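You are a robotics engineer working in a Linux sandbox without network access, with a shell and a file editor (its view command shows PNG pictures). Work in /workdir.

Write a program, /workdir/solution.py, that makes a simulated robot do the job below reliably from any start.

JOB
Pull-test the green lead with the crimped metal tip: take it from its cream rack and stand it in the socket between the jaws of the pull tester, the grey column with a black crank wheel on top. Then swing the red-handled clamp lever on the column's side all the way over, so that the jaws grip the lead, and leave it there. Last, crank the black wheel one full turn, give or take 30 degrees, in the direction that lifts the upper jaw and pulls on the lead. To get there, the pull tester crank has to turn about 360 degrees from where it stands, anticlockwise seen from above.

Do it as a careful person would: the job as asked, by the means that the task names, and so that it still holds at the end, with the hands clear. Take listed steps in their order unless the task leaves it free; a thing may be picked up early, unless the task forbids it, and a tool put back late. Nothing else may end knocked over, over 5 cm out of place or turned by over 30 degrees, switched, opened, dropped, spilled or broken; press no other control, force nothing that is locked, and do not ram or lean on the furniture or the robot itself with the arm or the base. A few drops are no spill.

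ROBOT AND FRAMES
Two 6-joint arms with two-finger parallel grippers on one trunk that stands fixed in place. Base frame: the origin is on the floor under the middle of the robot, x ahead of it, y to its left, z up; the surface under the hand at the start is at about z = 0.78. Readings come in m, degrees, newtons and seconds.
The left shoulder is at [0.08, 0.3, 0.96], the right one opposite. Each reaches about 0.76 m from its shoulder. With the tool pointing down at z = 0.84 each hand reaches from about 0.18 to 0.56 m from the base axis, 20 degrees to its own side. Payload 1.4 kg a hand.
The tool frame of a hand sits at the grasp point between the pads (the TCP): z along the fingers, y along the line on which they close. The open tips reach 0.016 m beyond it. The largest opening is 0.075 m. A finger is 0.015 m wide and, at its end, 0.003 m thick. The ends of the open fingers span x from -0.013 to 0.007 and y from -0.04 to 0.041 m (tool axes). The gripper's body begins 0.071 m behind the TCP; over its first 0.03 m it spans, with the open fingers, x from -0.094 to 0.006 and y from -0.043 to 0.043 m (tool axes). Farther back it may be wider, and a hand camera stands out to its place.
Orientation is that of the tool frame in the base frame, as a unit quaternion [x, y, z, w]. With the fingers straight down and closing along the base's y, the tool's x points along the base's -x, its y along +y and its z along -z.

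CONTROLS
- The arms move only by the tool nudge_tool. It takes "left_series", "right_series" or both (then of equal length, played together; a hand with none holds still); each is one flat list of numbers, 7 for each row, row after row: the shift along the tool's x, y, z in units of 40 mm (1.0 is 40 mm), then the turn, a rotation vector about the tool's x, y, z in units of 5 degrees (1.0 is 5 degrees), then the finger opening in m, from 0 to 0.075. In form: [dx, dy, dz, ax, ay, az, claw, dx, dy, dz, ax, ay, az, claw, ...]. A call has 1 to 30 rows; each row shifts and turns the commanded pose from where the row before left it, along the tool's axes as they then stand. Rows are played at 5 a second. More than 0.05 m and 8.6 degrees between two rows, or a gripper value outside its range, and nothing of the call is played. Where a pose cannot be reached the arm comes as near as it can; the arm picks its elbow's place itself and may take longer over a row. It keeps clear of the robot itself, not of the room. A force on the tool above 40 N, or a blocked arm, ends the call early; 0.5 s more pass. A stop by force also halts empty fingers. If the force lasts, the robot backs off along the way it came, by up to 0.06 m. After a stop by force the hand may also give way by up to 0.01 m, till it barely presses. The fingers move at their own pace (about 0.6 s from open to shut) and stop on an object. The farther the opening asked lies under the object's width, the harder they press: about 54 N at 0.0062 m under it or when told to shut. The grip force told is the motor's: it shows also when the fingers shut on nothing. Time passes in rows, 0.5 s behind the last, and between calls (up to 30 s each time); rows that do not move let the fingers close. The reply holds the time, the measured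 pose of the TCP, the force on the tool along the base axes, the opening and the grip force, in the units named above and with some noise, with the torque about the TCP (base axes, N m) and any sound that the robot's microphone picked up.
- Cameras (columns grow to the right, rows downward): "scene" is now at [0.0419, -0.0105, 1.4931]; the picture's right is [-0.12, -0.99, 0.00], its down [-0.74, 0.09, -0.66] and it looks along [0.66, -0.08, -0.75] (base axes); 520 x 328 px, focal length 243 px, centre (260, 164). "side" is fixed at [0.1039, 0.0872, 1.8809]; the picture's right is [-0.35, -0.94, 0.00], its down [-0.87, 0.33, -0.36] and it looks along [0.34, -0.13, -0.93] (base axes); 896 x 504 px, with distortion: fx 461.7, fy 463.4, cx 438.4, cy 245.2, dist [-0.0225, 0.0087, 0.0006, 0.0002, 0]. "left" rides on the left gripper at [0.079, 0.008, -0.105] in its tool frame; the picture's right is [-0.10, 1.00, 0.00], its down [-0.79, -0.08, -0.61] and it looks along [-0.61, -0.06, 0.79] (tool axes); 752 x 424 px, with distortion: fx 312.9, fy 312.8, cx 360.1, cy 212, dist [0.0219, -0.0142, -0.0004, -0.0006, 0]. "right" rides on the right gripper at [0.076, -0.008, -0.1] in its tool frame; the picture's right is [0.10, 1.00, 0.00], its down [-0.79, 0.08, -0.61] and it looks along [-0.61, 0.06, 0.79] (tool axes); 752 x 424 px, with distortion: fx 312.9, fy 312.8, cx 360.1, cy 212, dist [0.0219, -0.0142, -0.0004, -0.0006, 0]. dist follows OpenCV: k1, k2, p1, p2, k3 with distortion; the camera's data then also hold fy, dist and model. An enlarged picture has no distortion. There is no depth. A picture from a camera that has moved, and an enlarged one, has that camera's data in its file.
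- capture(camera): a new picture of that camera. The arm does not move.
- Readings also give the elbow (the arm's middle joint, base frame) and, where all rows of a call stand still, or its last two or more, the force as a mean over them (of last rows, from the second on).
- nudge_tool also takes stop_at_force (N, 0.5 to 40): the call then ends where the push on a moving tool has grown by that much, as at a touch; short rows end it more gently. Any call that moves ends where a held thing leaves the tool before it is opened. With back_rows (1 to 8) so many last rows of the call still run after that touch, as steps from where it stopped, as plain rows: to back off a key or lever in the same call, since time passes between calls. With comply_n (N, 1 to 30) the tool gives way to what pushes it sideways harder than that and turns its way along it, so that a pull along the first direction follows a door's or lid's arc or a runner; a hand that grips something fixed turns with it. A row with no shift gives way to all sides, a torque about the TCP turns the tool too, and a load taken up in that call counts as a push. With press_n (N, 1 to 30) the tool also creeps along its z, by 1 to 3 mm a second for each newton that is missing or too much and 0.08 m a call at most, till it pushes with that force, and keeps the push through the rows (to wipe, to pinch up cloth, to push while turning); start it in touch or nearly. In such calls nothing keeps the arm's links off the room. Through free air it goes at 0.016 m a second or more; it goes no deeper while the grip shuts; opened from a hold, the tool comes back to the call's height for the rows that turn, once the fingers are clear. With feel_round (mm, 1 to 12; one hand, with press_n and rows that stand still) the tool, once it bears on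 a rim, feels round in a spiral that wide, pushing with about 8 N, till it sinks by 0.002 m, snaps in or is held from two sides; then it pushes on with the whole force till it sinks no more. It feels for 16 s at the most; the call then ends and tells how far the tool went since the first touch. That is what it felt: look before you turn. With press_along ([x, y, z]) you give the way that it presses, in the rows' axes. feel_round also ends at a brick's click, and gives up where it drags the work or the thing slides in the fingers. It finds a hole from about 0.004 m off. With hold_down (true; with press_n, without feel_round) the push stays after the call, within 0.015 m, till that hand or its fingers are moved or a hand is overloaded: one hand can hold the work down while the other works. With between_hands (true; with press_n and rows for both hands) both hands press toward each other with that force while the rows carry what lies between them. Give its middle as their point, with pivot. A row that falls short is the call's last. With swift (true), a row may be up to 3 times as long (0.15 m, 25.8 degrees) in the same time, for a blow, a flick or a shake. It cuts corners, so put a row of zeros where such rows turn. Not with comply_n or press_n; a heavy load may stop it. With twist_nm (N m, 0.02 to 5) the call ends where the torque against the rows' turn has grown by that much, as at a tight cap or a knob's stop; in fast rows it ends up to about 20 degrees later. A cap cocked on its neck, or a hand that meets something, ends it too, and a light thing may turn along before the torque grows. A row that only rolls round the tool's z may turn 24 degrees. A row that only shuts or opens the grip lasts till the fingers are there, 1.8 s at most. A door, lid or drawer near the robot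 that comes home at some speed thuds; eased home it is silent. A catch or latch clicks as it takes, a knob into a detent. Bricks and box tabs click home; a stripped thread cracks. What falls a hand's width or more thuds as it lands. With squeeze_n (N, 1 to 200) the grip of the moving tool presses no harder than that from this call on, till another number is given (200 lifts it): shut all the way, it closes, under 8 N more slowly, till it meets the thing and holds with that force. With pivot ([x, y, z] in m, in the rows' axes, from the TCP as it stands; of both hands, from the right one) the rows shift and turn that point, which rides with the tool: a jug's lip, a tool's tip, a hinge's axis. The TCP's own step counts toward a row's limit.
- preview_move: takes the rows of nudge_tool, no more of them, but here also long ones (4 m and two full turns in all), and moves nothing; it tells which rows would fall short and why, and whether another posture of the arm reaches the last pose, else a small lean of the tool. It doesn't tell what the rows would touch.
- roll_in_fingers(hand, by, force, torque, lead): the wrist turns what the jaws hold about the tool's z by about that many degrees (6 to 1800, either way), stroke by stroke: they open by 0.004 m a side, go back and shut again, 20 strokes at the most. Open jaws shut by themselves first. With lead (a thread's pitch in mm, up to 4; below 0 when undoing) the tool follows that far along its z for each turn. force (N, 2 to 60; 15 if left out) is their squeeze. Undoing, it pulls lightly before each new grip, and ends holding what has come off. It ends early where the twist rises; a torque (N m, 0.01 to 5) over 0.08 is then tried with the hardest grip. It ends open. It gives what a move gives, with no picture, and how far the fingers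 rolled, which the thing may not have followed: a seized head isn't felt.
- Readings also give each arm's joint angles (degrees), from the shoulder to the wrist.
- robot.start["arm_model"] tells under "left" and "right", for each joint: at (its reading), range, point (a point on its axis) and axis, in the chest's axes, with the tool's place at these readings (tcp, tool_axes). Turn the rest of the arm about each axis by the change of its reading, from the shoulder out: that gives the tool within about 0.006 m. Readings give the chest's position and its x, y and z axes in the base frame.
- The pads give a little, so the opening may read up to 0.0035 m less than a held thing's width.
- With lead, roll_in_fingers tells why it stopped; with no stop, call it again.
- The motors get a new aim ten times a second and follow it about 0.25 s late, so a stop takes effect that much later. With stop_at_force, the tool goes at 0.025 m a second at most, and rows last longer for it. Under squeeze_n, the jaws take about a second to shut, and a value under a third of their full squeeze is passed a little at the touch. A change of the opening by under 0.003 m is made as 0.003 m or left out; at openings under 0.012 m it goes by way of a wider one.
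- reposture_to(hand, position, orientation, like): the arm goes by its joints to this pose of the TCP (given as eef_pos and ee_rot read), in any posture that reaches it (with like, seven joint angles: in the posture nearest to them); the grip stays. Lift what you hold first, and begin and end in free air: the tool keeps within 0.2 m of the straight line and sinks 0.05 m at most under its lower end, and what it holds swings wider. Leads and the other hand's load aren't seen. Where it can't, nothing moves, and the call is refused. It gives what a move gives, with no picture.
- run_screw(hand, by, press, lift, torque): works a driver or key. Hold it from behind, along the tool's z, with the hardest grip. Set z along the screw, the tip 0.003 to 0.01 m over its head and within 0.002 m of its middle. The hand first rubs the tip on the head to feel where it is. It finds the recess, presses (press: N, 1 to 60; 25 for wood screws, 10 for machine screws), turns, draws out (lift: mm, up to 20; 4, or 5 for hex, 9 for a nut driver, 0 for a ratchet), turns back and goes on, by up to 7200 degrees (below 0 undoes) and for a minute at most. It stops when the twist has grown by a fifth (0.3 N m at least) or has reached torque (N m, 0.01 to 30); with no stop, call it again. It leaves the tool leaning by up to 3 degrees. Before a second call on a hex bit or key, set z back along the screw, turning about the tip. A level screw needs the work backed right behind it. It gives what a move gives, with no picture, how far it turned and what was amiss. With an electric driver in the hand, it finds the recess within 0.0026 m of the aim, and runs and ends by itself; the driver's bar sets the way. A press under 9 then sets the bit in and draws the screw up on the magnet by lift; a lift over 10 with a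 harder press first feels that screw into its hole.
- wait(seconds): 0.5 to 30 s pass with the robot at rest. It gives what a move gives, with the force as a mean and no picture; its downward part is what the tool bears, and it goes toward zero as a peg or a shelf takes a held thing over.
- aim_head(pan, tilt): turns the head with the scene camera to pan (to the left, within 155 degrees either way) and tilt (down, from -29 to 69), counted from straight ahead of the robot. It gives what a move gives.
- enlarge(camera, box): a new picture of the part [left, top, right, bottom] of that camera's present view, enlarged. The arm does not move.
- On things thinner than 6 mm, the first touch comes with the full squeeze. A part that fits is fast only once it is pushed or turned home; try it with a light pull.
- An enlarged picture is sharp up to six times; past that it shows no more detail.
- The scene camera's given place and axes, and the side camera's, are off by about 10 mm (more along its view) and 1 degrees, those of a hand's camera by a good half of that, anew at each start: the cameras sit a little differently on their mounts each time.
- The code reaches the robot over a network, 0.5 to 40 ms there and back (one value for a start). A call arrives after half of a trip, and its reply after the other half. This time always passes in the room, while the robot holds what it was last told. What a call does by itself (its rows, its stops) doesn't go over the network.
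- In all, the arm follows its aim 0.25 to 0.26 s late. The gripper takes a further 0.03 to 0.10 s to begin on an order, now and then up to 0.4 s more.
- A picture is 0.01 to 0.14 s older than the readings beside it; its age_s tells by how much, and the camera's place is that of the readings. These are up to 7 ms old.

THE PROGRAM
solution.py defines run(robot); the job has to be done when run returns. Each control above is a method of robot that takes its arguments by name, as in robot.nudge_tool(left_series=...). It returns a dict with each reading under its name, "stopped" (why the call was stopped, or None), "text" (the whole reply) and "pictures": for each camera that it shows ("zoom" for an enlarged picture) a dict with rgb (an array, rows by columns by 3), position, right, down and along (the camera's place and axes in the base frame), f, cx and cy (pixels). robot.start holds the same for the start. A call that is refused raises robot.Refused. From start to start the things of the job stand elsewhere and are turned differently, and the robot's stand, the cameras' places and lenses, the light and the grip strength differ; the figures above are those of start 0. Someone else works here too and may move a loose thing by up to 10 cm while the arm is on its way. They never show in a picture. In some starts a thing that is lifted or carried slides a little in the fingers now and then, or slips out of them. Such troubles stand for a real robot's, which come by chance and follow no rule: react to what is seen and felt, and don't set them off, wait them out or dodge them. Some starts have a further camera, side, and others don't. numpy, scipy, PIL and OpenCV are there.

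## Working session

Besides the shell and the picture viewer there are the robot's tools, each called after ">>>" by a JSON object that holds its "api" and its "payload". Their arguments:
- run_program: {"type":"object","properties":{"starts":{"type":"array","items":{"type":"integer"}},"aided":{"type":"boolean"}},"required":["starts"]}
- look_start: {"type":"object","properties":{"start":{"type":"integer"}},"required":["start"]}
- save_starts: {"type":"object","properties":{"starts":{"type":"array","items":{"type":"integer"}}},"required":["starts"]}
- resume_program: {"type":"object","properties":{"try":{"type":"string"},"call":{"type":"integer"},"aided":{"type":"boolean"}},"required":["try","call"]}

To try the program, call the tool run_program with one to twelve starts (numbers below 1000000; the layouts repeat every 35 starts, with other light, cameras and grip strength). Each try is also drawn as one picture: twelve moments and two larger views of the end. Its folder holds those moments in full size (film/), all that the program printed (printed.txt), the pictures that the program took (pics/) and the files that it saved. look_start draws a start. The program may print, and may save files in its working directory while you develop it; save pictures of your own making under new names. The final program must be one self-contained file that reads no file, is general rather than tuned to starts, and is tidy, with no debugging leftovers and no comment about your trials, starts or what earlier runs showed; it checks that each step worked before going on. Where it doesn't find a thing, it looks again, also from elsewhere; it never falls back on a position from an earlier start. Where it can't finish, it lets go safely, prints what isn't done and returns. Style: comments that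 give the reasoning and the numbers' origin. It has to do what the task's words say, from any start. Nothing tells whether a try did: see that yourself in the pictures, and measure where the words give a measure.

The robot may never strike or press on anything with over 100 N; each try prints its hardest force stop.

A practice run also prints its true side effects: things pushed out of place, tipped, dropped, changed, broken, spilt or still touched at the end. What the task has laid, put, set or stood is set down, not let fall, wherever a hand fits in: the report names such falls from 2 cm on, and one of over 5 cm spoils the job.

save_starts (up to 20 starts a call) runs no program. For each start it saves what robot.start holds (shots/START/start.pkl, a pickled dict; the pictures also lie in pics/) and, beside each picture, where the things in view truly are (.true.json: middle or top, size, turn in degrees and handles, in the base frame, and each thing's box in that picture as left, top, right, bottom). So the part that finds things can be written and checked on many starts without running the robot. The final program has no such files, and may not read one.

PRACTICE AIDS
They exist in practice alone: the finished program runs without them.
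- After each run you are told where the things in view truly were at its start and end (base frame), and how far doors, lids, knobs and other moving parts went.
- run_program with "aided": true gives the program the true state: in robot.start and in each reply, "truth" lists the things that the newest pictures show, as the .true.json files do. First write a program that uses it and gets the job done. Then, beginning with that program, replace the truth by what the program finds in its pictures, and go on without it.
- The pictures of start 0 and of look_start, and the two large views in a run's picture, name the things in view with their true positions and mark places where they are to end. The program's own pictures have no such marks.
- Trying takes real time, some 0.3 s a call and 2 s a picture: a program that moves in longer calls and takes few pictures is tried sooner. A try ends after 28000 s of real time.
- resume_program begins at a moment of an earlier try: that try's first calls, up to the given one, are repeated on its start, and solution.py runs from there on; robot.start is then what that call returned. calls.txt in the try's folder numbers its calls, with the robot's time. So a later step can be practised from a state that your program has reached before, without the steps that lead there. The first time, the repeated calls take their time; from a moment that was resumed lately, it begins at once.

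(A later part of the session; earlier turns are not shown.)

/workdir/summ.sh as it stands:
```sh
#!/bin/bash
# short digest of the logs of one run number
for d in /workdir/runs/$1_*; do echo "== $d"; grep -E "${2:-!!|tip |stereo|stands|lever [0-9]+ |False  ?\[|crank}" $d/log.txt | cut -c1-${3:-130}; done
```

>>> {"api": "run_program", "payload": {"starts": [1,2,3,4,5,7,9,11,14,15,16,18]}}

```text
start 1: the program ran to its end; ended at 353 s after 231 calls; force stops 0; side effects: none; picture: runs/023_start1/film.png
truly, at the start (base frame, m): crimped lead middle [0.38, 0.074, 0.847], turned -180.0 degrees; pull tester lead socket top [0.56, 0.02, 0.8], turned -90.0 degrees; pull tester clamp lever middle [0.591, 0.106, 0.91], turned to 0.0 degrees (shut 0.0, open 70.0); pull tester crank middle [0.655, 0.015, 1.032], turned to -0.0 degrees (shut 0.0, open 360.0); parts bin middle [0.38, -0.33, 0.802], turned -90.0 degrees; bare lead middle [0.38, 0.42, 0.847], turned 0.0 degrees; terminal reel middle [0.38, 0.22, 0.791], turned -1.0 degrees; crimping machine start button middle [0.521, 0.349, 0.843], slid to -0.0 (shut 0.0, open 0.004); pull tester zero button middle [0.521, -0.195, 0.843], slid to -0.0 (shut 0.0, open 0.004); crimped lead middle [0.38, 0.114, 0.847], turned 180.0 degrees; bare lead middle [0.38, 0.5, 0.847], turned 0.0 degrees; pull tester power switch middle [0.518, -0.137, 0.84], turned to -0.0 degrees (shut 0.0, open 90.0); lead rack middle [0.38, 0.5, 0.804], turned -90.0 degrees; sleeved lead middle [0.38, -0.52, 0.847], turned 0.0 degrees; bare lead middle [0.38, 0.54, 0.847], turned 0.0 degrees; crimped lead middle [0.38, -0.046, 0.847], turned 180.0 degrees
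truly, at the end (base frame, m): crimped lead middle [0.557, 0.018, 0.863], turned 180.0 degrees; pull tester lead socket top [0.56, 0.02, 0.8], turned -90.0 degrees; pull tester clamp lever middle [0.563, 0.074, 0.91], turned to 70.0 degrees (shut 0.0, open 70.0); pull tester crank middle [0.655, 0.015, 1.032], turned to 364.1 degrees (shut 0.0, open 360.0); parts bin middle [0.38, -0.33, 0.802], turned -90.0 degrees; bare lead middle [0.38, 0.42, 0.847], turned 0.0 degrees; terminal reel middle [0.38, 0.22, 0.791], turned -1.0 degrees; pull tester zero button middle [0.521, -0.195, 0.843], slid to -0.0 (shut 0.0, open 0.004); crimping machine power switch middle [0.518, 0.407, 0.84], turned to -0.0 degrees (shut 0.0, open 90.0); crimped lead middle [0.38, 0.114, 0.847], turned -180.0 degrees; pull tester power switch middle [0.518, -0.137, 0.84], turned to -0.0 degrees (shut 0.0, open 90.0); bare lead middle [0.38, 0.5, 0.847], turned 0.0 degrees; sleeved lead middle [0.38, -0.52, 0.847], turned 0.0 degrees; lead rack middle [0.38, 0.5, 0.804], turned -90.0 degrees; bare lead middle [0.38, 0.54, 0.847], turned 0.0 degrees; crimped lead middle [0.38, -0.046, 0.847], turned -180.0 degrees
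truly, parts that move: pull tester clamp lever turns from 0 (shut) to 70 (open) degrees: 0 at the start, 0 to 70 on the way, 70 at the end; pull tester crank turns from 0 (shut) to 360 (open) degrees: -0 at the start, -0 to 364.2 on the way, 364.1 at the end; crimping machine start button slides from 0 (shut) to 4 (open) mm: -0 at the start, -0 to -0 on the way, -0 at the end; pull tester zero button slides from 0 (shut) to 4 (open) mm: -0 at the start, -0 to -0 on the way, -0 at the end; pull tester power switch turns from 0 (shut) to 90 (open) degrees: -0 at the start, -0 to -0 on the way, -0 at the end; pull tester upper jaw slides from 0 (shut) to 18 (open) mm: 0 at the start, 0 to 14.4 on the way, 14.4 at the end; pull tester lead nut slides from 0 (shut) to 40 (open) mm: -0 at the start, -0 to 10.1 on the way, 10.1 at the end; pull tester pulling head slides from 0 (shut) to 42 (open) mm: 0 at the start, 0 to 1.8 on the way, 1.4 at the end
Done: the lead is clamped in the tester, and the crank has made one turn.

start 2: the program ran to its end; ended at 359 s after 240 calls; force stops 0; side effects: none; picture: runs/023_start2/film.png
truly, at the start (base frame, m): crimped lead middle [0.38, -0.04, 0.847], turned -180.0 degrees; pull tester lead socket top [0.51, 0.02, 0.8], turned -90.0 degrees; pull tester clamp lever middle [0.541, 0.106, 0.91], turned to 0.0 degrees (shut 0.0, open 70.0); pull tester crank middle [0.605, 0.015, 1.032], turned to -0.0 degrees (shut 0.0, open 360.0); parts bin middle [0.33, -0.33, 0.802], turned -90.0 degrees; terminal reel middle [0.33, 0.22, 0.791], turned -1.0 degrees; bare lead middle [0.33, 0.42, 0.847], turned 0.0 degrees; crimped lead middle [0.38, -0.16, 0.847], turned 180.0 degrees; crimping machine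 start button middle [0.471, 0.349, 0.843], slid to -0.0 (shut 0.0, open 0.004); crimped lead middle [0.38, -0.12, 0.847], turned 180.0 degrees; pull tester zero button middle [0.471, -0.195, 0.843], slid to -0.0 (shut 0.0, open 0.004); bare lead middle [0.33, 0.5, 0.847], turned 0.0 degrees; lead rack middle [0.33, 0.5, 0.804], turned -90.0 degrees; sleeved lead middle [0.33, -0.52, 0.847], turned 0.0 degrees; crimped lead middle [0.38, -0.08, 0.847], turned 180.0 degrees; pull tester power switch middle [0.468, -0.137, 0.84], turned to -0.0 degrees (shut 0.0, open 90.0)
truly, at the end (base frame, m): crimped lead middle [0.507, 0.018, 0.863], turned 180.0 degrees; pull tester lead socket top [0.51, 0.02, 0.8], turned -90.0 degrees; pull tester clamp lever middle [0.513, 0.074, 0.91], turned to 70.0 degrees (shut 0.0, open 70.0); pull tester crank middle [0.605, 0.015, 1.032], turned to 364.9 degrees (shut 0.0, open 360.0); bare lead middle [0.33, 0.42, 0.847], turned 0.0 degrees; parts bin middle [0.33, -0.33, 0.802], turned -90.0 degrees; crimped lead middle [0.38, -0.16, 0.847], turned -180.0 degrees; crimping machine start button middle [0.471, 0.349, 0.843], slid to -0.0 (shut 0.0, open 0.004); terminal reel middle [0.33, 0.22, 0.791], turned -1.0 degrees; crimped lead middle [0.38, -0.12, 0.847], turned -180.0 degrees; pull tester zero button middle [0.471, -0.195, 0.843], slid to -0.0 (shut 0.0, open 0.004); bare lead middle [0.33, 0.5, 0.847], turned 0.0 degrees; pull tester power switch middle [0.468, -0.137, 0.84], turned to -0.0 degrees (shut 0.0, open 90.0); crimped lead middle [0.38, -0.08, 0.847], turned -180.0 degrees; lead rack middle [0.33, 0.5, 0.804], turned -90.0 degrees; bare lead middle [0.33, 0.54, 0.847], turned 0.0 degrees
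truly, parts that move: pull tester clamp lever turns from 0 (shut) to 70 (open) degrees: 0 at the start, 0 to 70 on the way, 70 at the end; pull tester crank turns from 0 (shut) to 360 (open) degrees: -0 at the start, -0 to 364.9 on the way, 364.9 at the end; crimping machine start button slides from 0 (shut) to 4 (open) mm: -0 at the start, -0 to -0 on the way, -0 at the end; pull tester zero button slides from 0 (shut) to 4 (open) mm: -0 at the start, -0 to -0 on the way, -0 at the end; pull tester power switch turns from 0 (shut) to 90 (open) degrees: -0 at the start, -0 to -0 on the way, -0 at the end; pull tester upper jaw slides from 0 (shut) to 18 (open) mm: 0 at the start, 0 to 14.4 on the way, 14.4 at the end; pull tester lead nut slides from 0 (shut) to 40 (open) mm: -0 at the start, -0 to 10.1 on the way, 10.1 at the end; pull tester pulling head slides from 0 (shut) to 42 (open) mm: 0 at the start, 0 to 2 on the way, 1.4 at the end
Done: the lead is clamped in the tester, and the crank has made one turn.

start 3: the program ran to its end; ended at 343 s after 229 calls; force stops 0; side effects: none; picture: runs/023_start3/film.png
truly, at the start (base frame, m): pull tester lead socket top [0.51, 0.02, 0.8], turned -90.0 degrees; pull tester clamp lever middle [0.541, 0.106, 0.91], turned to 0.0 degrees (shut 0.0, open 70.0); pull tester crank middle [0.605, 0.015, 1.032], turned to -0.0 degrees (shut 0.0, open 360.0); parts bin middle [0.33, -0.33, 0.802], turned -90.0 degrees; terminal reel middle [0.33, 0.22, 0.791], turned -1.0 degrees; bare lead middle [0.33, 0.42, 0.847], turned 0.0 degrees; crimped lead middle [0.274, -0.16, 0.847], turned 180.0 degrees; crimping machine start button middle [0.471, 0.349, 0.843], slid to -0.0 (shut 0.0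, open 0.004); crimped lead middle [0.274, -0.12, 0.847], turned 180.0 degrees; crimping machine power switch middle [0.468, 0.407, 0.84], turned to -0.0 degrees (shut 0.0, open 90.0); pull tester zero button middle [0.471, -0.195, 0.843], slid to -0.0 (shut 0.0, open 0.004); bare lead middle [0.33, 0.5, 0.847], turned 0.0 degrees; lead rack middle [0.33, 0.5, 0.804], turned -90.0 degrees; crimped lead middle [0.274, -0.08, 0.847], turned 180.0 degrees; sleeved lead middle [0.33, -0.52, 0.847], turned 0.0 degrees; pull tester power switch middle [0.468, -0.137, 0.84], turned to -0.0 degrees (shut 0.0, open 90.0)
truly, at the end (base frame, m): crimped lead middle [0.511, 0.018, 0.863], turned -180.0 degrees; pull tester lead socket top [0.51, 0.02, 0.8], turned -90.0 degrees; pull tester clamp lever middle [0.513, 0.074, 0.91], turned to 70.0 degrees (shut 0.0, open 70.0); pull tester crank middle [0.605, 0.015, 1.032], turned to 361.2 degrees (shut 0.0, open 360.0); crimped lead middle [0.274, -0.16, 0.847], turned 180.0 degrees; parts bin middle [0.33, -0.33, 0.802], turned -90.0 degrees; bare lead middle [0.33, 0.42, 0.847], turned 0.0 degrees; crimped lead middle [0.274, -0.12, 0.847], turned 180.0 degrees; terminal reel middle [0.33, 0.22, 0.791], turned -1.0 degrees; pull tester zero button middle [0.471, -0.195, 0.843], slid to -0.0 (shut 0.0, open 0.004); crimped lead middle [0.274, -0.08, 0.847], turned 180.0 degrees; bare lead middle [0.33, 0.5, 0.847], turned 0.0 degrees; crimping machine power switch middle [0.468, 0.407, 0.84], turned to -0.0 degrees (shut 0.0, open 90.0); pull tester power switch middle [0.468, -0.137, 0.84], turned to -0.0 degrees (shut 0.0, open 90.0); sleeved lead middle [0.33, -0.52, 0.847], turned 0.0 degrees; lead rack middle [0.274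, -0.08, 0.804], turned 90.0 degrees
truly, parts that move: pull tester clamp lever turns from 0 (shut) to 70 (open) degrees: 0 at the start, 0 to 70 on the way, 70 at the end; pull tester crank turns from 0 (shut) to 360 (open) degrees: -0 at the start, -0 to 361.3 on the way, 361.2 at the end; crimping machine start button slides from 0 (shut) to 4 (open) mm: -0 at the start, -0 to -0 on the way, -0 at the end; crimping machine power switch turns from 0 (shut) to 90 (open) degrees: -0 at the start, -0 to -0 on the way, -0 at the end; pull tester zero button slides from 0 (shut) to 4 (open) mm: -0 at the start, -0 to -0 on the way, -0 at the end; pull tester power switch turns from 0 (shut) to 90 (open) degrees: -0 at the start, -0 to -0 on the way, -0 at the end; pull tester upper jaw slides from 0 (shut) to 18 (open) mm: 0 at the start, 0 to 14.4 on the way, 14.4 at the end; pull tester lead nut slides from 0 (shut) to 40 (open) mm: -0 at the start, -0 to 10 on the way, 10 at the end
Done: the lead is clamped in the tester, and the crank has made one turn.

start 4: the program ran to its end; ended at 341 s after 227 calls; force stops 0; side effects: none; picture: runs/023_start4/film.png
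truly, at the start (base frame, m): crimped lead middle [0.38, -0.022, 0.847], turned -180.0 degrees; pull tester lead socket top [0.56, 0.07, 0.8], turned -90.0 degrees; pull tester clamp lever middle [0.591, 0.156, 0.91], turned to 0.0 degrees (shut 0.0, open 70.0); pull tester crank middle [0.655, 0.065, 1.032], turned to -0.0 degrees (shut 0.0, open 360.0); parts bin middle [0.38, -0.28, 0.802], turned -90.0 degrees; terminal reel middle [0.38, 0.27, 0.791], turned -1.0 degrees; crimped lead middle [0.38, -0.142, 0.847], turned 180.0 degrees; sleeved lead middle [0.38, -0.47, 0.847], turned 0.0 degrees; bare lead middle [0.38, 0.47, 0.847], turned 0.0 degrees; crimping machine power switch middle [0.518, 0.457, 0.84], turned to -0.0 degrees (shut 0.0, open 90.0); pull tester zero button middle [0.521, -0.145, 0.843], slid to -0.0 (shut 0.0, open 0.004); crimped lead middle [0.38, -0.102, 0.847], turned 180.0 degrees; sleeved lead middle [0.38, -0.51, 0.847], turned 0.0 degrees; crimped lead middle [0.38, -0.062, 0.847], turned 180.0 degrees; pull tester power switch middle [0.518, -0.087, 0.84], turned to -0.0 degrees (shut 0.0, open 90.0); bare lead middle [0.38, 0.55, 0.847], turned 0.0 degrees
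truly, at the end (base frame, m): crimped lead middle [0.562, 0.068, 0.863], turned 180.0 degrees; pull tester lead socket top [0.56, 0.07, 0.8], turned -90.0 degrees; pull tester clamp lever middle [0.563, 0.124, 0.91], turned to 70.0 degrees (shut 0.0, open 70.0); pull tester crank middle [0.655, 0.065, 1.032], turned to 355.6 degrees (shut 0.0, open 360.0); parts bin middle [0.38, -0.28, 0.802], turned -90.0 degrees; terminal reel middle [0.38, 0.27, 0.791], turned -1.0 degrees; crimped lead middle [0.38, -0.142, 0.847], turned -180.0 degrees; bare lead middle [0.38, 0.47, 0.847], turned 0.0 degrees; sleeved lead middle [0.38, -0.47, 0.847], turned 0.0 degrees; pull tester zero button middle [0.521, -0.145, 0.843], slid to -0.0 (shut 0.0, open 0.004); crimping machine power switch middle [0.518, 0.457, 0.84], turned to -0.0 degrees (shut 0.0, open 90.0); crimped lead middle [0.38, -0.102, 0.847], turned -180.0 degrees; sleeved lead middle [0.38, -0.51, 0.847], turned 0.0 degrees; crimped lead middle [0.38, -0.062, 0.847], turned -180.0 degrees; pull tester power switch middle [0.518, -0.087, 0.84], turned to -0.0 degrees (shut 0.0, open 90.0); bare lead middle [0.38, 0.55, 0.847], turned 0.0 degrees
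truly, parts that move: pull tester clamp lever turns from 0 (shut) to 70 (open) degrees: 0 at the start, 0 to 70 on the way, 70 at the end; pull tester crank turns from 0 (shut) to 360 (open) degrees: -0 at the start, -0 to 355.7 on the way, 355.6 at the end; crimping machine power switch turns from 0 (shut) to 90 (open) degrees: -0 at the start, -0 to -0 on the way, -0 at the end; pull tester zero button slides from 0 (shut) to 4 (open) mm: -0 at the start, -0 to -0 on the way, -0 at the end; pull tester power switch turns from 0 (shut) to 90 (open) degrees: -0 at the start, -0 to -0 on the way, -0 at the end; pull tester upper jaw slides from 0 (shut) to 18 (open) mm: 0 at the start, 0 to 14.4 on the way, 14.4 at the end; pull tester lead nut slides from 0 (shut) to 40 (open) mm: -0 at the start, -0 to 9.9 on the way, 9.9 at the end; pull tester pulling head slides from 0 (shut) to 42 (open) mm: 0 at the start, 0 to 2.2 on the way, 0.7 at the end
Done: the lead is clamped in the tester, and the crank has made one turn.

start 5: the program ran to its end; ended at 353 s after 237 calls; force stops 0; side effects: none; picture: runs/023_start5/film.png
truly, at the start (base frame, m): crimped lead middle [0.33, 0.123, 0.847], turned -180.0 degrees; pull tester lead socket top [0.51, 0.07, 0.8], turned -90.0 degrees; pull tester clamp lever middle [0.541, 0.156, 0.91], turned to 0.0 degrees (shut 0.0, open 70.0); pull tester crank middle [0.605, 0.065, 1.032], turned to -0.0 degrees (shut 0.0, open 360.0); terminal reel middle [0.33, 0.27, 0.791], turned -1.0 degrees; parts bin middle [0.33, -0.28, 0.802], turned -90.0 degrees; crimped lead middle [0.33, 0.163, 0.847], turned 180.0 degrees; pull tester zero button middle [0.471, -0.145, 0.843], slid to -0.0 (shut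 0.0, open 0.004); bare lead middle [0.33, 0.47, 0.847], turned 0.0 degrees; sleeved lead middle [0.33, -0.47, 0.847], turned 0.0 degrees; crimped lead middle [0.33, 0.083, 0.847], turned 180.0 degrees; lead rack middle [0.33, 0.083, 0.804], turned 90.0 degrees; pull tester power switch middle [0.468, -0.087, 0.84], turned to -0.0 degrees (shut 0.0, open 90.0); crimping machine power switch middle [0.468, 0.457, 0.84], turned to -0.0 degrees (shut 0.0, open 90.0); bare lead middle [0.33, 0.55, 0.847], turned 0.0 degrees; crimped lead middle [0.33, 0.043, 0.847], turned 180.0 degrees
truly, at the end (base frame, m): crimped lead middle [0.507, 0.068, 0.863], turned 180.0 degrees; pull tester lead socket top [0.51, 0.07, 0.8], turned -90.0 degrees; pull tester clamp lever middle [0.513, 0.124, 0.91], turned to 70.0 degrees (shut 0.0, open 70.0); pull tester crank middle [0.605, 0.065, 1.032], turned to 365.0 degrees (shut 0.0, open 360.0); crimped lead middle [0.33, 0.163, 0.847], turned -180.0 degrees; terminal reel middle [0.33, 0.27, 0.791], turned -1.0 degrees; parts bin middle [0.33, -0.28, 0.802], turned -90.0 degrees; pull tester zero button middle [0.471, -0.145, 0.843], slid to -0.0 (shut 0.0, open 0.004); sleeved lead middle [0.33, -0.47, 0.847], turned 0.0 degrees; crimped lead middle [0.33, 0.083, 0.847], turned -180.0 degrees; pull tester power switch middle [0.468, -0.087, 0.84], turned to -0.0 degrees (shut 0.0, open 90.0); crimping machine power switch middle [0.468, 0.457, 0.84], turned to -0.0 degrees (shut 0.0, open 90.0); sleeved lead middle [0.33, -0.51, 0.847], turned 0.0 degrees; lead rack middle [0.33, 0.083, 0.804], turned 90.0 degrees; crimped lead middle [0.33, 0.043, 0.847], turned -180.0 degrees; bare lead middle [0.33, 0.55, 0.847], turned 0.0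 degrees
truly, parts that move: pull tester clamp lever turns from 0 (shut) to 70 (open) degrees: 0 at the start, 0 to 70 on the way, 70 at the end; pull tester crank turns from 0 (shut) to 360 (open) degrees: -0 at the start, -0 to 365.1 on the way, 365 at the end; pull tester zero button slides from 0 (shut) to 4 (open) mm: -0 at the start, -0 to -0 on the way, -0 at the end; pull tester power switch turns from 0 (shut) to 90 (open) degrees: -0 at the start, -0 to -0 on the way, -0 at the end; crimping machine power switch turns from 0 (shut) to 90 (open) degrees: -0 at the start, -0 to -0 on the way, -0 at the end; pull tester upper jaw slides from 0 (shut) to 18 (open) mm: 0 at the start, 0 to 14.4 on the way, 14.4 at the end; pull tester lead nut slides from 0 (shut) to 40 (open) mm: -0 at the start, -0 to 10.1 on the way, 10.1 at the end; pull tester pulling head slides from 0 (shut) to 42 (open) mm: 0 at the start, 0 to 2.1 on the way, 1.6 at the end
Done: the lead is clamped in the tester, and the crank has made one turn.

start 7: the program ran to its end; ended at 355 s after 232 calls; force stops 0; side effects: none; picture: runs/023_start7/film.png
truly, at the start (base frame, m): crimped lead middle [0.393, -0.04, 0.847], turned -180.0 degrees; pull tester lead socket top [0.51, 0.02, 0.8], turned -90.0 degrees; pull tester clamp lever middle [0.541, 0.106, 0.91], turned to 0.0 degrees (shut 0.0, open 70.0); pull tester crank middle [0.605, 0.015, 1.032], turned to -0.0 degrees (shut 0.0, open 360.0); parts bin middle [0.33, -0.33, 0.802], turned -90.0 degrees; terminal reel middle [0.33, 0.22, 0.791], turned -1.0 degrees; bare lead middle [0.33, 0.42, 0.847], turned 0.0 degrees; crimped lead middle [0.393, -0.16, 0.847], turned 180.0 degrees; crimping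 machine start button middle [0.471, 0.349, 0.843], slid to -0.0 (shut 0.0, open 0.004); pull tester zero button middle [0.471, -0.195, 0.843], slid to -0.0 (shut 0.0, open 0.004); crimping machine power switch middle [0.468, 0.407, 0.84], turned to -0.0 degrees (shut 0.0, open 90.0); crimped lead middle [0.393, -0.12, 0.847], turned 180.0 degrees; bare lead middle [0.33, 0.5, 0.847], turned 0.0 degrees; lead rack middle [0.33, 0.5, 0.804], turned -90.0 degrees; sleeved lead middle [0.33, -0.52, 0.847], turned 0.0 degrees; pull tester power switch middle [0.468, -0.137, 0.84], turned to -0.0 degrees (shut 0.0, open 90.0)
truly, at the end (base frame, m): crimped lead middle [0.511, 0.018, 0.863], turned -180.0 degrees; pull tester lead socket top [0.51, 0.02, 0.8], turned -90.0 degrees; pull tester clamp lever middle [0.513, 0.074, 0.91], turned to 70.0 degrees (shut 0.0, open 70.0); pull tester crank middle [0.605, 0.015, 1.032], turned to 355.5 degrees (shut 0.0, open 360.0); bare lead middle [0.33, 0.42, 0.847], turned 0.0 degrees; parts bin middle [0.33, -0.33, 0.802], turned -90.0 degrees; crimped lead middle [0.393, -0.16, 0.847], turned 180.0 degrees; terminal reel middle [0.33, 0.22, 0.791], turned -1.0 degrees; crimping machine start button middle [0.471, 0.349, 0.843], slid to -0.0 (shut 0.0, open 0.004); crimped lead middle [0.393, -0.12, 0.847], turned 180.0 degrees; bare lead middle [0.33, 0.5, 0.847], turned 0.0 degrees; pull tester zero button middle [0.471, -0.195, 0.843], slid to -0.0 (shut 0.0, open 0.004); crimping machine power switch middle [0.468, 0.407, 0.84], turned to -0.0 degrees (shut 0.0, open 90.0); lead rack middle [0.33, 0.5, 0.804], turned -90.0 degrees; crimped lead middle [0.393, -0.08, 0.847], turned 180.0 degrees; pull tester power switch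 middle [0.468, -0.137, 0.84], turned to -0.0 degrees (shut 0.0, open 90.0)
truly, parts that move: pull tester clamp lever turns from 0 (shut) to 70 (open) degrees: 0 at the start, 0 to 70 on the way, 70 at the end; pull tester crank turns from 0 (shut) to 360 (open) degrees: -0 at the start, -0 to 355.6 on the way, 355.5 at the end; crimping machine start button slides from 0 (shut) to 4 (open) mm: -0 at the start, -0 to -0 on the way, -0 at the end; pull tester zero button slides from 0 (shut) to 4 (open) mm: -0 at the start, -0 to -0 on the way, -0 at the end; crimping machine power switch turns from 0 (shut) to 90 (open) degrees: -0 at the start, -0 to -0 on the way, -0 at the end; pull tester power switch turns from 0 (shut) to 90 (open) degrees: -0 at the start, -0 to -0 on the way, -0 at the end; pull tester upper jaw slides from 0 (shut) to 18 (open) mm: 0 at the start, 0 to 14.4 on the way, 14.4 at the end; pull tester lead nut slides from 0 (shut) to 40 (open) mm: -0 at the start, -0 to 9.9 on the way, 9.9 at the end
Done: the lead is clamped in the tester, and the crank has made one turn.

start 9: the program ran to its end; ended at 366 s after 238 calls; force stops 0; side effects: none; picture: runs/023_start9/film.png
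truly, at the start (base frame, m): crimped lead middle [0.403, -0.04, 0.847], turned -180.0 degrees; pull tester lead socket top [0.51, 0.02, 0.8], turned -90.0 degrees; pull tester clamp lever middle [0.541, 0.106, 0.91], turned to 0.0 degrees (shut 0.0, open 70.0); pull tester crank middle [0.605, 0.015, 1.032], turned to -0.0 degrees (shut 0.0, open 360.0); parts bin middle [0.33, -0.33, 0.802], turned -90.0 degrees; terminal reel middle [0.33, 0.22, 0.791], turned -1.0 degrees; bare lead middle [0.33, 0.42, 0.847], turned 0.0 degrees; crimping machine start button middle [0.471, 0.349, 0.843], slid to -0.0 (shut 0.0, open 0.004); crimped lead middle [0.403, -0.16, 0.847], turned 180.0 degrees; pull tester zero button middle [0.471, -0.195, 0.843], slid to -0.0 (shut 0.0, open 0.004); bare lead middle [0.33, 0.5, 0.847], turned 0.0 degrees; crimped lead middle [0.403, -0.12, 0.847], turned 180.0 degrees; lead rack middle [0.33, 0.5, 0.804], turned -90.0 degrees; sleeved lead middle [0.33, -0.52, 0.847], turned 0.0 degrees; pull tester power switch middle [0.468, -0.137, 0.84], turned to -0.0 degrees (shut 0.0, open 90.0); bare lead middle [0.33, 0.54, 0.847], turned 0.0 degrees
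truly, at the end (base frame, m): crimped lead middle [0.511, 0.018, 0.863], turned 180.0 degrees; pull tester lead socket top [0.51, 0.02, 0.8], turned -90.0 degrees; pull tester clamp lever middle [0.513, 0.074, 0.91], turned to 70.0 degrees (shut 0.0, open 70.0); pull tester crank middle [0.605, 0.015, 1.032], turned to 354.7 degrees (shut 0.0, open 360.0); parts bin middle [0.33, -0.33, 0.802], turned -90.0 degrees; bare lead middle [0.33, 0.42, 0.847], turned 0.0 degrees; terminal reel middle [0.33, 0.22, 0.791], turned -1.0 degrees; crimping machine start button middle [0.471, 0.349, 0.843], slid to -0.0 (shut 0.0, open 0.004); crimped lead middle [0.403, -0.16, 0.847], turned -180.0 degrees; pull tester zero button middle [0.471, -0.195, 0.843], slid to -0.0 (shut 0.0, open 0.004); sleeved lead middle [0.33, -0.52, 0.847], turned 0.0 degrees; crimped lead middle [0.403, -0.12, 0.847], turned -180.0 degrees; bare lead middle [0.33, 0.5, 0.847], turned 0.0 degrees; pull tester power switch middle [0.468, -0.137, 0.84], turned to -0.0 degrees (shut 0.0, open 90.0); crimped lead middle [0.403, -0.08, 0.847], turned -180.0 degrees; lead rack middle [0.33, 0.5, 0.804], turned -90.0 degrees
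truly, parts that move: pull tester clamp lever turns from 0 (shut) to 70 (open) degrees: 0 at the start, 0 to 70 on the way, 70 at the end; pull tester crank turns from 0 (shut) to 360 (open) degrees: -0 at the start, -0 to 354.7 on the way, 354.7 at the end; crimping machine start button slides from 0 (shut) to 4 (open) mm: -0 at the start, -0 to -0 on the way, -0 at the end; pull tester zero button slides from 0 (shut) to 4 (open) mm: -0 at the start, -0 to -0 on the way, -0 at the end; pull tester power switch turns from 0 (shut) to 90 (open) degrees: -0 at the start, -0 to -0 on the way, -0 at the end; pull tester upper jaw slides from 0 (shut) to 18 (open) mm: 0 at the start, 0 to 14.4 on the way, 14.4 at the end; pull tester lead nut slides from 0 (shut) to 40 (open) mm: -0 at the start, -0 to 9.9 on the way, 9.9 at the end; pull tester pulling head slides from 0 (shut) to 42 (open) mm: 0 at the start, 0 to 1.8 on the way, 1.1 at the end
Done: the lead is clamped in the tester, and the crank has made one turn.

start 11: the program ran to its end; ended at 337 s after 222 calls; force stops 0; side effects: none; picture: runs/023_start11/film.png
truly, at the start (base frame, m): crimped lead middle [0.428, 0.01, 0.847], turned -180.0 degrees; pull tester lead socket top [0.56, 0.07, 0.8], turned -90.0 degrees; pull tester clamp lever middle [0.591, 0.156, 0.91], turned to 0.0 degrees (shut 0.0, open 70.0); pull tester crank middle [0.655, 0.065, 1.032], turned to -0.0 degrees (shut 0.0, open 360.0); parts bin middle [0.38, -0.28, 0.802], turned -90.0 degrees; terminal reel middle [0.38, 0.27, 0.791], turned -1.0 degrees; sleeved lead middle [0.38, -0.47, 0.847], turned 0.0 degrees; bare lead middle [0.38, 0.47, 0.847], turned 0.0 degrees; crimped lead middle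 [0.428, -0.11, 0.847], turned 180.0 degrees; crimping machine power switch middle [0.518, 0.457, 0.84], turned to -0.0 degrees (shut 0.0, open 90.0); pull tester zero button middle [0.521, -0.145, 0.843], slid to -0.0 (shut 0.0, open 0.004); sleeved lead middle [0.38, -0.51, 0.847], turned 0.0 degrees; crimped lead middle [0.428, -0.07, 0.847], turned 180.0 degrees; sleeved lead middle [0.38, -0.55, 0.847], turned 0.0 degrees; pull tester power switch middle [0.518, -0.087, 0.84], turned to -0.0 degrees (shut 0.0, open 90.0); crimped lead middle [0.428, 0.05, 0.847], turned 180.0 degrees
truly, at the end (base frame, m): crimped lead middle [0.561, 0.068, 0.863], turned -180.0 degrees; pull tester lead socket top [0.56, 0.07, 0.8], turned -90.0 degrees; pull tester clamp lever middle [0.563, 0.124, 0.91], turned to 70.0 degrees (shut 0.0, open 70.0); pull tester crank middle [0.655, 0.065, 1.032], turned to 360.6 degrees (shut 0.0, open 360.0); parts bin middle [0.38, -0.28, 0.802], turned -90.0 degrees; terminal reel middle [0.38, 0.27, 0.791], turned -1.0 degrees; sleeved lead middle [0.38, -0.47, 0.847], turned 0.0 degrees; bare lead middle [0.38, 0.47, 0.847], turned 0.0 degrees; crimped lead middle [0.428, -0.11, 0.847], turned 180.0 degrees; pull tester zero button middle [0.521, -0.145, 0.843], slid to -0.0 (shut 0.0, open 0.004); sleeved lead middle [0.38, -0.51, 0.847], turned 0.0 degrees; crimped lead middle [0.428, -0.07, 0.847], turned 180.0 degrees; pull tester power switch middle [0.518, -0.087, 0.84], turned to -0.0 degrees (shut 0.0, open 90.0); bare lead middle [0.38, 0.55, 0.847], turned 0.0 degrees; sleeved lead middle [0.38, -0.55, 0.847], turned 0.0 degrees; pull tester upper jaw middle [0.561, 0.078, 0.916], slid to 0.0144 (shut 0.0, open 0.018)
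truly, parts that move: pull tester clamp lever turns from 0 (shut) to 70 (open) degrees: 0 at the start, 0 to 70 on the way, 70 at the end; pull tester crank turns from 0 (shut) to 360 (open) degrees: -0 at the start, -0 to 360.7 on the way, 360.6 at the end; crimping machine power switch turns from 0 (shut) to 90 (open) degrees: -0 at the start, -0 to -0 on the way, -0 at the end; pull tester zero button slides from 0 (shut) to 4 (open) mm: -0 at the start, -0 to -0 on the way, -0 at the end; pull tester power switch turns from 0 (shut) to 90 (open) degrees: -0 at the start, -0 to -0 on the way, -0 at the end; pull tester upper jaw slides from 0 (shut) to 18 (open) mm: 0 at the start, 0 to 14.4 on the way, 14.4 at the end; pull tester lead nut slides from 0 (shut) to 40 (open) mm: -0 at the start, -0 to 10 on the way, 10 at the end; pull tester pulling head slides from 0 (shut) to 42 (open) mm: 0 at the start, 0 to 2.2 on the way, 1.8 at the end
Done: the lead is clamped in the tester, and the crank has made one turn.

start 14: the program ran to its end; ended at 357 s after 237 calls; force stops 0; side effects: none; picture: runs/023_start14/film.png
truly, at the start (base frame, m): crimped lead middle [0.394, -0.04, 0.847], turned -180.0 degrees; pull tester lead socket top [0.51, 0.02, 0.8], turned -90.0 degrees; pull tester clamp lever middle [0.541, 0.106, 0.91], turned to 0.0 degrees (shut 0.0, open 70.0); pull tester crank middle [0.605, 0.015, 1.032], turned to -0.0 degrees (shut 0.0, open 360.0); parts bin middle [0.33, -0.33, 0.802], turned -90.0 degrees; terminal reel middle [0.33, 0.22, 0.791], turned -1.0 degrees; bare lead middle [0.33, 0.42, 0.847], turned 0.0 degrees; crimped lead middle [0.394, -0.16, 0.847], turned 180.0 degrees; crimping machine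 start button middle [0.471, 0.349, 0.843], slid to -0.0 (shut 0.0, open 0.004); pull tester zero button middle [0.471, -0.195, 0.843], slid to -0.0 (shut 0.0, open 0.004); crimped lead middle [0.394, -0.12, 0.847], turned 180.0 degrees; bare lead middle [0.33, 0.5, 0.847], turned 0.0 degrees; lead rack middle [0.33, 0.5, 0.804], turned -90.0 degrees; sleeved lead middle [0.33, -0.52, 0.847], turned 0.0 degrees; pull tester power switch middle [0.468, -0.137, 0.84], turned to -0.0 degrees (shut 0.0, open 90.0); crimped lead middle [0.394, -0.08, 0.847], turned 180.0 degrees
truly, at the end (base frame, m): crimped lead middle [0.512, 0.018, 0.863], turned -180.0 degrees; pull tester lead socket top [0.51, 0.02, 0.8], turned -90.0 degrees; pull tester clamp lever middle [0.513, 0.074, 0.91], turned to 70.0 degrees (shut 0.0, open 70.0); pull tester crank middle [0.604, 0.015, 1.032], turned to 354.5 degrees (shut 0.0, open 360.0); parts bin middle [0.33, -0.33, 0.802], turned -90.0 degrees; bare lead middle [0.33, 0.42, 0.847], turned 0.0 degrees; terminal reel middle [0.33, 0.22, 0.791], turned -1.0 degrees; crimped lead middle [0.394, -0.16, 0.847], turned 180.0 degrees; pull tester zero button middle [0.471, -0.195, 0.843], slid to -0.0 (shut 0.0, open 0.004); crimped lead middle [0.394, -0.12, 0.847], turned 180.0 degrees; pull tester power switch middle [0.468, -0.137, 0.84], turned to -0.0 degrees (shut 0.0, open 90.0); bare lead middle [0.33, 0.5, 0.847], turned 0.0 degrees; sleeved lead middle [0.33, -0.52, 0.847], turned 0.0 degrees; crimped lead middle [0.394, -0.08, 0.847], turned 180.0 degrees; lead rack middle [0.33, 0.5, 0.804], turned -90.0 degrees; lead rack middle [0.394, -0.08, 0.804], turned 90.0 degrees
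truly, parts that move: pull tester clamp lever turns from 0 (shut) to 70 (open) degrees: 0 at the start, 0 to 70 on the way, 70 at the end; pull tester crank turns from 0 (shut) to 360 (open) degrees: -0 at the start, -0 to 354.6 on the way, 354.5 at the end; crimping machine start button slides from 0 (shut) to 4 (open) mm: -0 at the start, -0 to -0 on the way, -0 at the end; pull tester zero button slides from 0 (shut) to 4 (open) mm: -0 at the start, -0 to -0 on the way, -0 at the end; pull tester power switch turns from 0 (shut) to 90 (open) degrees: -0 at the start, -0 to -0 on the way, -0 at the end; pull tester upper jaw slides from 0 (shut) to 18 (open) mm: 0 at the start, 0 to 14.4 on the way, 14.4 at the end; pull tester lead nut slides from 0 (shut) to 40 (open) mm: -0 at the start, -0 to 9.8 on the way, 9.8 at the end; pull tester pulling head slides from 0 (shut) to 42 (open) mm: 0 at the start, 0 to 2 on the way, 1.3 at the end
Done: the lead is clamped in the tester, and the crank has made one turn.

start 15: the program ran to its end; ended at 348 s after 230 calls; force stops 0; side effects: none; picture: runs/023_start15/film.png
truly, at the start (base frame, m): crimped lead middle [0.33, -0.006, 0.847], turned -180.0 degrees; pull tester lead socket top [0.51, 0.02, 0.8], turned -90.0 degrees; pull tester clamp lever middle [0.541, 0.106, 0.91], turned to 0.0 degrees (shut 0.0, open 70.0); pull tester crank middle [0.605, 0.015, 1.032], turned to -0.0 degrees (shut 0.0, open 360.0); parts bin middle [0.33, -0.33, 0.802], turned -90.0 degrees; terminal reel middle [0.33, 0.22, 0.791], turned -1.0 degrees; bare lead middle [0.33, 0.42, 0.847], turned 0.0 degrees; crimping machine start button middle [0.471, 0.349, 0.843], slid to -0.0 (shut 0.0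, open 0.004); crimped lead middle [0.33, -0.126, 0.847], turned 180.0 degrees; crimping machine power switch middle [0.468, 0.407, 0.84], turned to -0.0 degrees (shut 0.0, open 90.0); pull tester zero button middle [0.471, -0.195, 0.843], slid to -0.0 (shut 0.0, open 0.004); bare lead middle [0.33, 0.5, 0.847], turned 0.0 degrees; lead rack middle [0.33, 0.5, 0.804], turned -90.0 degrees; crimped lead middle [0.33, -0.086, 0.847], turned 180.0 degrees; sleeved lead middle [0.33, -0.52, 0.847], turned 0.0 degrees; pull tester power switch middle [0.468, -0.137, 0.84], turned to -0.0 degrees (shut 0.0, open 90.0)
truly, at the end (base frame, m): crimped lead middle [0.507, 0.018, 0.863], turned 180.0 degrees; pull tester lead socket top [0.51, 0.02, 0.8], turned -90.0 degrees; pull tester clamp lever middle [0.513, 0.074, 0.91], turned to 70.0 degrees (shut 0.0, open 70.0); pull tester crank middle [0.605, 0.015, 1.032], turned to 355.3 degrees (shut 0.0, open 360.0); parts bin middle [0.33, -0.33, 0.802], turned -90.0 degrees; bare lead middle [0.33, 0.42, 0.847], turned 0.0 degrees; terminal reel middle [0.33, 0.22, 0.791], turned -1.0 degrees; crimped lead middle [0.33, -0.126, 0.847], turned 180.0 degrees; crimping machine start button middle [0.471, 0.349, 0.843], slid to -0.0 (shut 0.0, open 0.004); pull tester zero button middle [0.471, -0.195, 0.843], slid to -0.0 (shut 0.0, open 0.004); crimping machine power switch middle [0.468, 0.407, 0.84], turned to -0.0 degrees (shut 0.0, open 90.0); sleeved lead middle [0.33, -0.52, 0.847], turned 0.0 degrees; crimped lead middle [0.33, -0.086, 0.847], turned 180.0 degrees; bare lead middle [0.33, 0.5, 0.847], turned 0.0 degrees; pull tester power switch middle [0.468, -0.137, 0.84], turned to -0.0 degrees (shut 0.0, open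 90.0); sleeved lead middle [0.33, -0.56, 0.847], turned 0.0 degrees
truly, parts that move: pull tester clamp lever turns from 0 (shut) to 70 (open) degrees: 0 at the start, 0 to 70 on the way, 70 at the end; pull tester crank turns from 0 (shut) to 360 (open) degrees: -0 at the start, -0 to 355.4 on the way, 355.3 at the end; crimping machine start button slides from 0 (shut) to 4 (open) mm: -0 at the start, -0 to -0 on the way, -0 at the end; crimping machine power switch turns from 0 (shut) to 90 (open) degrees: -0 at the start, -0 to -0 on the way, -0 at the end; pull tester zero button slides from 0 (shut) to 4 (open) mm: -0 at the start, -0 to -0 on the way, -0 at the end; pull tester power switch turns from 0 (shut) to 90 (open) degrees: -0 at the start, -0 to -0 on the way, -0 at the end; pull tester upper jaw slides from 0 (shut) to 18 (open) mm: 0 at the start, 0 to 14.4 on the way, 14.4 at the end; pull tester lead nut slides from 0 (shut) to 40 (open) mm: -0 at the start, -0 to 9.9 on the way, 9.9 at the end
Done: the lead is clamped in the tester, and the crank has made one turn.

start 16: the program ran to its end; ended at 356 s after 234 calls; force stops 0; side effects: none; picture: runs/023_start16/film.png
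truly, at the start (base frame, m): crimped lead middle [0.46, 0.01, 0.847], turned -180.0 degrees; pull tester lead socket top [0.56, 0.07, 0.8], turned -90.0 degrees; pull tester clamp lever middle [0.591, 0.156, 0.91], turned to 0.0 degrees (shut 0.0, open 70.0); pull tester crank middle [0.655, 0.065, 1.032], turned to -0.0 degrees (shut 0.0, open 360.0); parts bin middle [0.38, -0.28, 0.802], turned -90.0 degrees; terminal reel middle [0.38, 0.27, 0.791], turned -1.0 degrees; sleeved lead middle [0.38, -0.47, 0.847], turned 0.0 degrees; bare lead middle [0.38, 0.47, 0.847], turned 0.0 degrees; crimping machine power switch middle [0.518, 0.457, 0.84], turned to -0.0 degrees (shut 0.0, open 90.0); pull tester zero button middle [0.521, -0.145, 0.843], slid to -0.0 (shut 0.0, open 0.004); crimped lead middle [0.46, -0.11, 0.847], turned 180.0 degrees; sleeved lead middle [0.38, -0.51, 0.847], turned 0.0 degrees; crimped lead middle [0.46, -0.07, 0.847], turned 180.0 degrees; sleeved lead middle [0.38, -0.55, 0.847], turned 0.0 degrees; pull tester power switch middle [0.518, -0.087, 0.84], turned to -0.0 degrees (shut 0.0, open 90.0); bare lead middle [0.38, 0.55, 0.847], turned 0.0 degrees
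truly, at the end (base frame, m): crimped lead middle [0.561, 0.068, 0.863], turned 180.0 degrees; pull tester lead socket top [0.56, 0.07, 0.8], turned -90.0 degrees; pull tester clamp lever middle [0.563, 0.124, 0.91], turned to 70.0 degrees (shut 0.0, open 70.0); pull tester crank middle [0.655, 0.065, 1.032], turned to 364.5 degrees (shut 0.0, open 360.0); parts bin middle [0.38, -0.28, 0.802], turned -90.0 degrees; terminal reel middle [0.38, 0.27, 0.791], turned -1.0 degrees; crimping machine start button middle [0.521, 0.399, 0.843], slid to -0.0 (shut 0.0, open 0.004); sleeved lead middle [0.38, -0.47, 0.847], turned 0.0 degrees; bare lead middle [0.38, 0.47, 0.847], turned 0.0 degrees; sleeved lead middle [0.38, -0.51, 0.847], turned 0.0 degrees; pull tester zero button middle [0.521, -0.145, 0.843], slid to -0.0 (shut 0.0, open 0.004); crimping machine power switch middle [0.518, 0.457, 0.84], turned to -0.0 degrees (shut 0.0, open 90.0); crimped lead middle [0.46, -0.11, 0.847], turned -180.0 degrees; pull tester upper jaw middle [0.561, 0.078, 0.916], slid to 0.0144 (shut 0.0, open 0.018); sleeved lead middle [0.38, -0.55, 0.847], turned 0.0 degrees; crimped lead middle [0.46, -0.07, 0.847], turned -180.0 degrees
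truly, parts that move: pull tester clamp lever turns from 0 (shut) to 70 (open) degrees: 0 at the start, 0 to 70 on the way, 70 at the end; pull tester crank turns from 0 (shut) to 360 (open) degrees: -0 at the start, -0 to 364.5 on the way, 364.5 at the end; crimping machine power switch turns from 0 (shut) to 90 (open) degrees: -0 at the start, -0 to -0 on the way, -0 at the end; pull tester zero button slides from 0 (shut) to 4 (open) mm: -0 at the start, -0 to -0 on the way, -0 at the end; pull tester power switch turns from 0 (shut) to 90 (open) degrees: -0 at the start, -0 to -0 on the way, -0 at the end; pull tester upper jaw slides from 0 (shut) to 18 (open) mm: 0 at the start, 0 to 14.4 on the way, 14.4 at the end; pull tester lead nut slides from 0 (shut) to 40 (open) mm: -0 at the start, -0 to 10.1 on the way, 10.1 at the end; pull tester pulling head slides from 0 (shut) to 42 (open) mm: 0 at the start, 0 to 1.9 on the way, 1.5 at the end
Done: the lead is clamped in the tester, and the crank has made one turn.

start 18: the program ran to its end; ended at 354 s after 238 calls; force stops 0; side effects: none; picture: runs/023_start18/film.png
truly, at the start (base frame, m): crimped lead middle [0.38, 0.05, 0.847], turned -180.0 degrees; pull tester lead socket top [0.56, 0.07, 0.8], turned -90.0 degrees; pull tester clamp lever middle [0.591, 0.156, 0.91], turned to 0.0 degrees (shut 0.0, open 70.0); pull tester crank middle [0.655, 0.065, 1.032], turned to -0.0 degrees (shut 0.0, open 360.0); parts bin middle [0.38, -0.28, 0.802], turned -90.0 degrees; terminal reel middle [0.38, 0.27, 0.791], turned -1.0 degrees; sleeved lead middle [0.38, -0.47, 0.847], turned 0.0 degrees; bare lead middle [0.38, 0.47, 0.847], turned 0.0 degrees; crimping machine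 power switch middle [0.518, 0.457, 0.84], turned to -0.0 degrees (shut 0.0, open 90.0); pull tester zero button middle [0.521, -0.145, 0.843], slid to -0.0 (shut 0.0, open 0.004); sleeved lead middle [0.38, -0.51, 0.847], turned 0.0 degrees; crimped lead middle [0.38, 0.09, 0.847], turned 180.0 degrees; crimped lead middle [0.38, -0.07, 0.847], turned 180.0 degrees; pull tester power switch middle [0.518, -0.087, 0.84], turned to -0.0 degrees (shut 0.0, open 90.0); lead rack middle [0.38, -0.55, 0.804], turned -90.0 degrees; lead rack middle [0.38, 0.55, 0.804], turned -90.0 degrees
truly, at the end (base frame, m): crimped lead middle [0.561, 0.068, 0.863], turned 180.0 degrees; pull tester lead socket top [0.56, 0.07, 0.8], turned -90.0 degrees; pull tester clamp lever middle [0.563, 0.124, 0.91], turned to 70.0 degrees (shut 0.0, open 70.0); pull tester crank middle [0.655, 0.065, 1.032], turned to 362.9 degrees (shut 0.0, open 360.0); parts bin middle [0.38, -0.28, 0.802], turned -90.0 degrees; terminal reel middle [0.38, 0.27, 0.791], turned -1.0 degrees; bare lead middle [0.38, 0.47, 0.847], turned 0.0 degrees; sleeved lead middle [0.38, -0.47, 0.847], turned 0.0 degrees; pull tester zero button middle [0.521, -0.145, 0.843], slid to -0.0 (shut 0.0, open 0.004); sleeved lead middle [0.38, -0.51, 0.847], turned 0.0 degrees; crimped lead middle [0.38, 0.09, 0.847], turned -180.0 degrees; crimped lead middle [0.38, -0.07, 0.847], turned -180.0 degrees; pull tester power switch middle [0.518, -0.087, 0.84], turned to -0.0 degrees (shut 0.0, open 90.0); bare lead middle [0.38, 0.55, 0.847], turned 0.0 degrees; pull tester upper jaw middle [0.561, 0.078, 0.916], slid to 0.0144 (shut 0.0, open 0.018); sleeved lead middle [0.38, -0.55, 0.847], turned 0.0 degrees
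truly, parts that move: pull tester clamp lever turns from 0 (shut) to 70 (open) degrees: 0 at the start, 0 to 70 on the way, 70 at the end; pull tester crank turns from 0 (shut) to 360 (open) degrees: -0 at the start, -0 to 362.9 on the way, 362.9 at the end; crimping machine power switch turns from 0 (shut) to 90 (open) degrees: -0 at the start, -0 to -0 on the way, -0 at the end; pull tester zero button slides from 0 (shut) to 4 (open) mm: -0 at the start, -0 to -0 on the way, -0 at the end; pull tester power switch turns from 0 (shut) to 90 (open) degrees: -0 at the start, -0 to -0 on the way, -0 at the end; pull tester upper jaw slides from 0 (shut) to 18 (open) mm: 0 at the start, 0 to 14.4 on the way, 14.4 at the end; pull tester lead nut slides from 0 (shut) to 40 (open) mm: -0 at the start, -0 to 10.1 on the way, 10.1 at the end; pull tester pulling head slides from 0 (shut) to 42 (open) mm: 0 at the start, 0 to 2 on the way, 1.6 at the end
Done: the lead is clamped in the tester, and the crank has made one turn.
```

```bash
cd /workdir; ./summ.sh 023 '!! s|!!  l|MISSED|go .* False|head: crank|clamped' 120
```

```text
== /workdir/runs/023_start1
2 head: crank (-90.00 45.00) lever 0.00 
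144   clamped ([-1.1 -2.5  0. ] [-2.  -4.4 98.5] 1.00) 
350 head: crank (274.00 45.00) lever 69.00 
== /workdir/runs/023_start11
2 head: crank (-91.00 45.00) lever 0.00 
149   clamped ([-1.2 -2.5 -0. ] [-0.7 -1.4 98.5] 0.95) 
334 head: crank (269.00 45.00) lever 69.00 
== /workdir/runs/023_start14
2 head: crank (-89.00 45.00) lever -1.00 
147   clamped ([-1.6 -3.3 -0. ] [-0.2 -0.5 98.5] 1.00) 
354 head: crank (265.00 45.00) lever 69.00 
== /workdir/runs/023_start15
2 head: crank (-89.00 45.00) lever -1.00 
142   clamped ([-1.  -2.4  0. ] [-1.9 -4.2 98.5] 1.00) 
345 head: crank (267.00 45.00) lever 69.00 
== /workdir/runs/023_start16
2 head: crank (-91.00 45.00) lever 0.00 
146   clamped ([-1.3 -2.7 -0. ] [-0.9 -1.9 98.5] 1.00) 
354 head: crank (274.00 45.00) lever 69.00 
== /workdir/runs/023_start18
2 head: crank (-92.00 45.00) lever 0.00 
144   clamped ([-0.9 -2.1 -0. ] [-0.6 -1.5 98.5] 1.00) 
351 head: crank (271.00 45.00) lever 69.00 
== /workdir/runs/023_start2
2 head: crank (-90.00 45.00) lever 0.00 
153   clamped ([-0.1 -0.4  0.1] [-2.4 -5.3 98.5] 0.97) 
356 head: crank (274.00 45.00) lever 70.00 
== /workdir/runs/023_start3
2 head: crank (-90.00 45.00) lever 0.00 
137   clamped ([-1.3 -2.7  0. ] [-0.7 -1.5 98.5] 1.00) 
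340 head: crank (271.00 45.00) lever 69.00 
== /workdir/runs/023_start4
2 head: crank (-92.00 45.00) lever 0.00 
136   clamped ([-0.7 -1.5 -0. ] [-0.7 -1.4 98.5] 1.00) 
338 head: crank (263.00 45.00) lever 69.00 
== /workdir/runs/023_start5
2 head: crank (-90.00 45.00) lever 0.00 
147   clamped ([-0.2 -0.6  0. ] [-2.4 -5.2 98.5] 0.93) 
351 head: crank (275.00 45.00) lever 69.00 
== /workdir/runs/023_start7
2 head: crank (-89.00 45.00) lever -2.00 
151   clamped ([-1.1 -2.5  0. ] [-0.7 -1.5 98.5] 1.00) 
352 head: crank (267.00 45.00) lever 69.00 
== /workdir/runs/023_start9
2 head: crank (-89.00 45.00) lever -1.00 
151   clamped ([-1.1 -2.3 -0.1] [-0.7 -1.5 98.5] 1.00) 
364 head: crank (266.00 45.00) lever 69.00 
```

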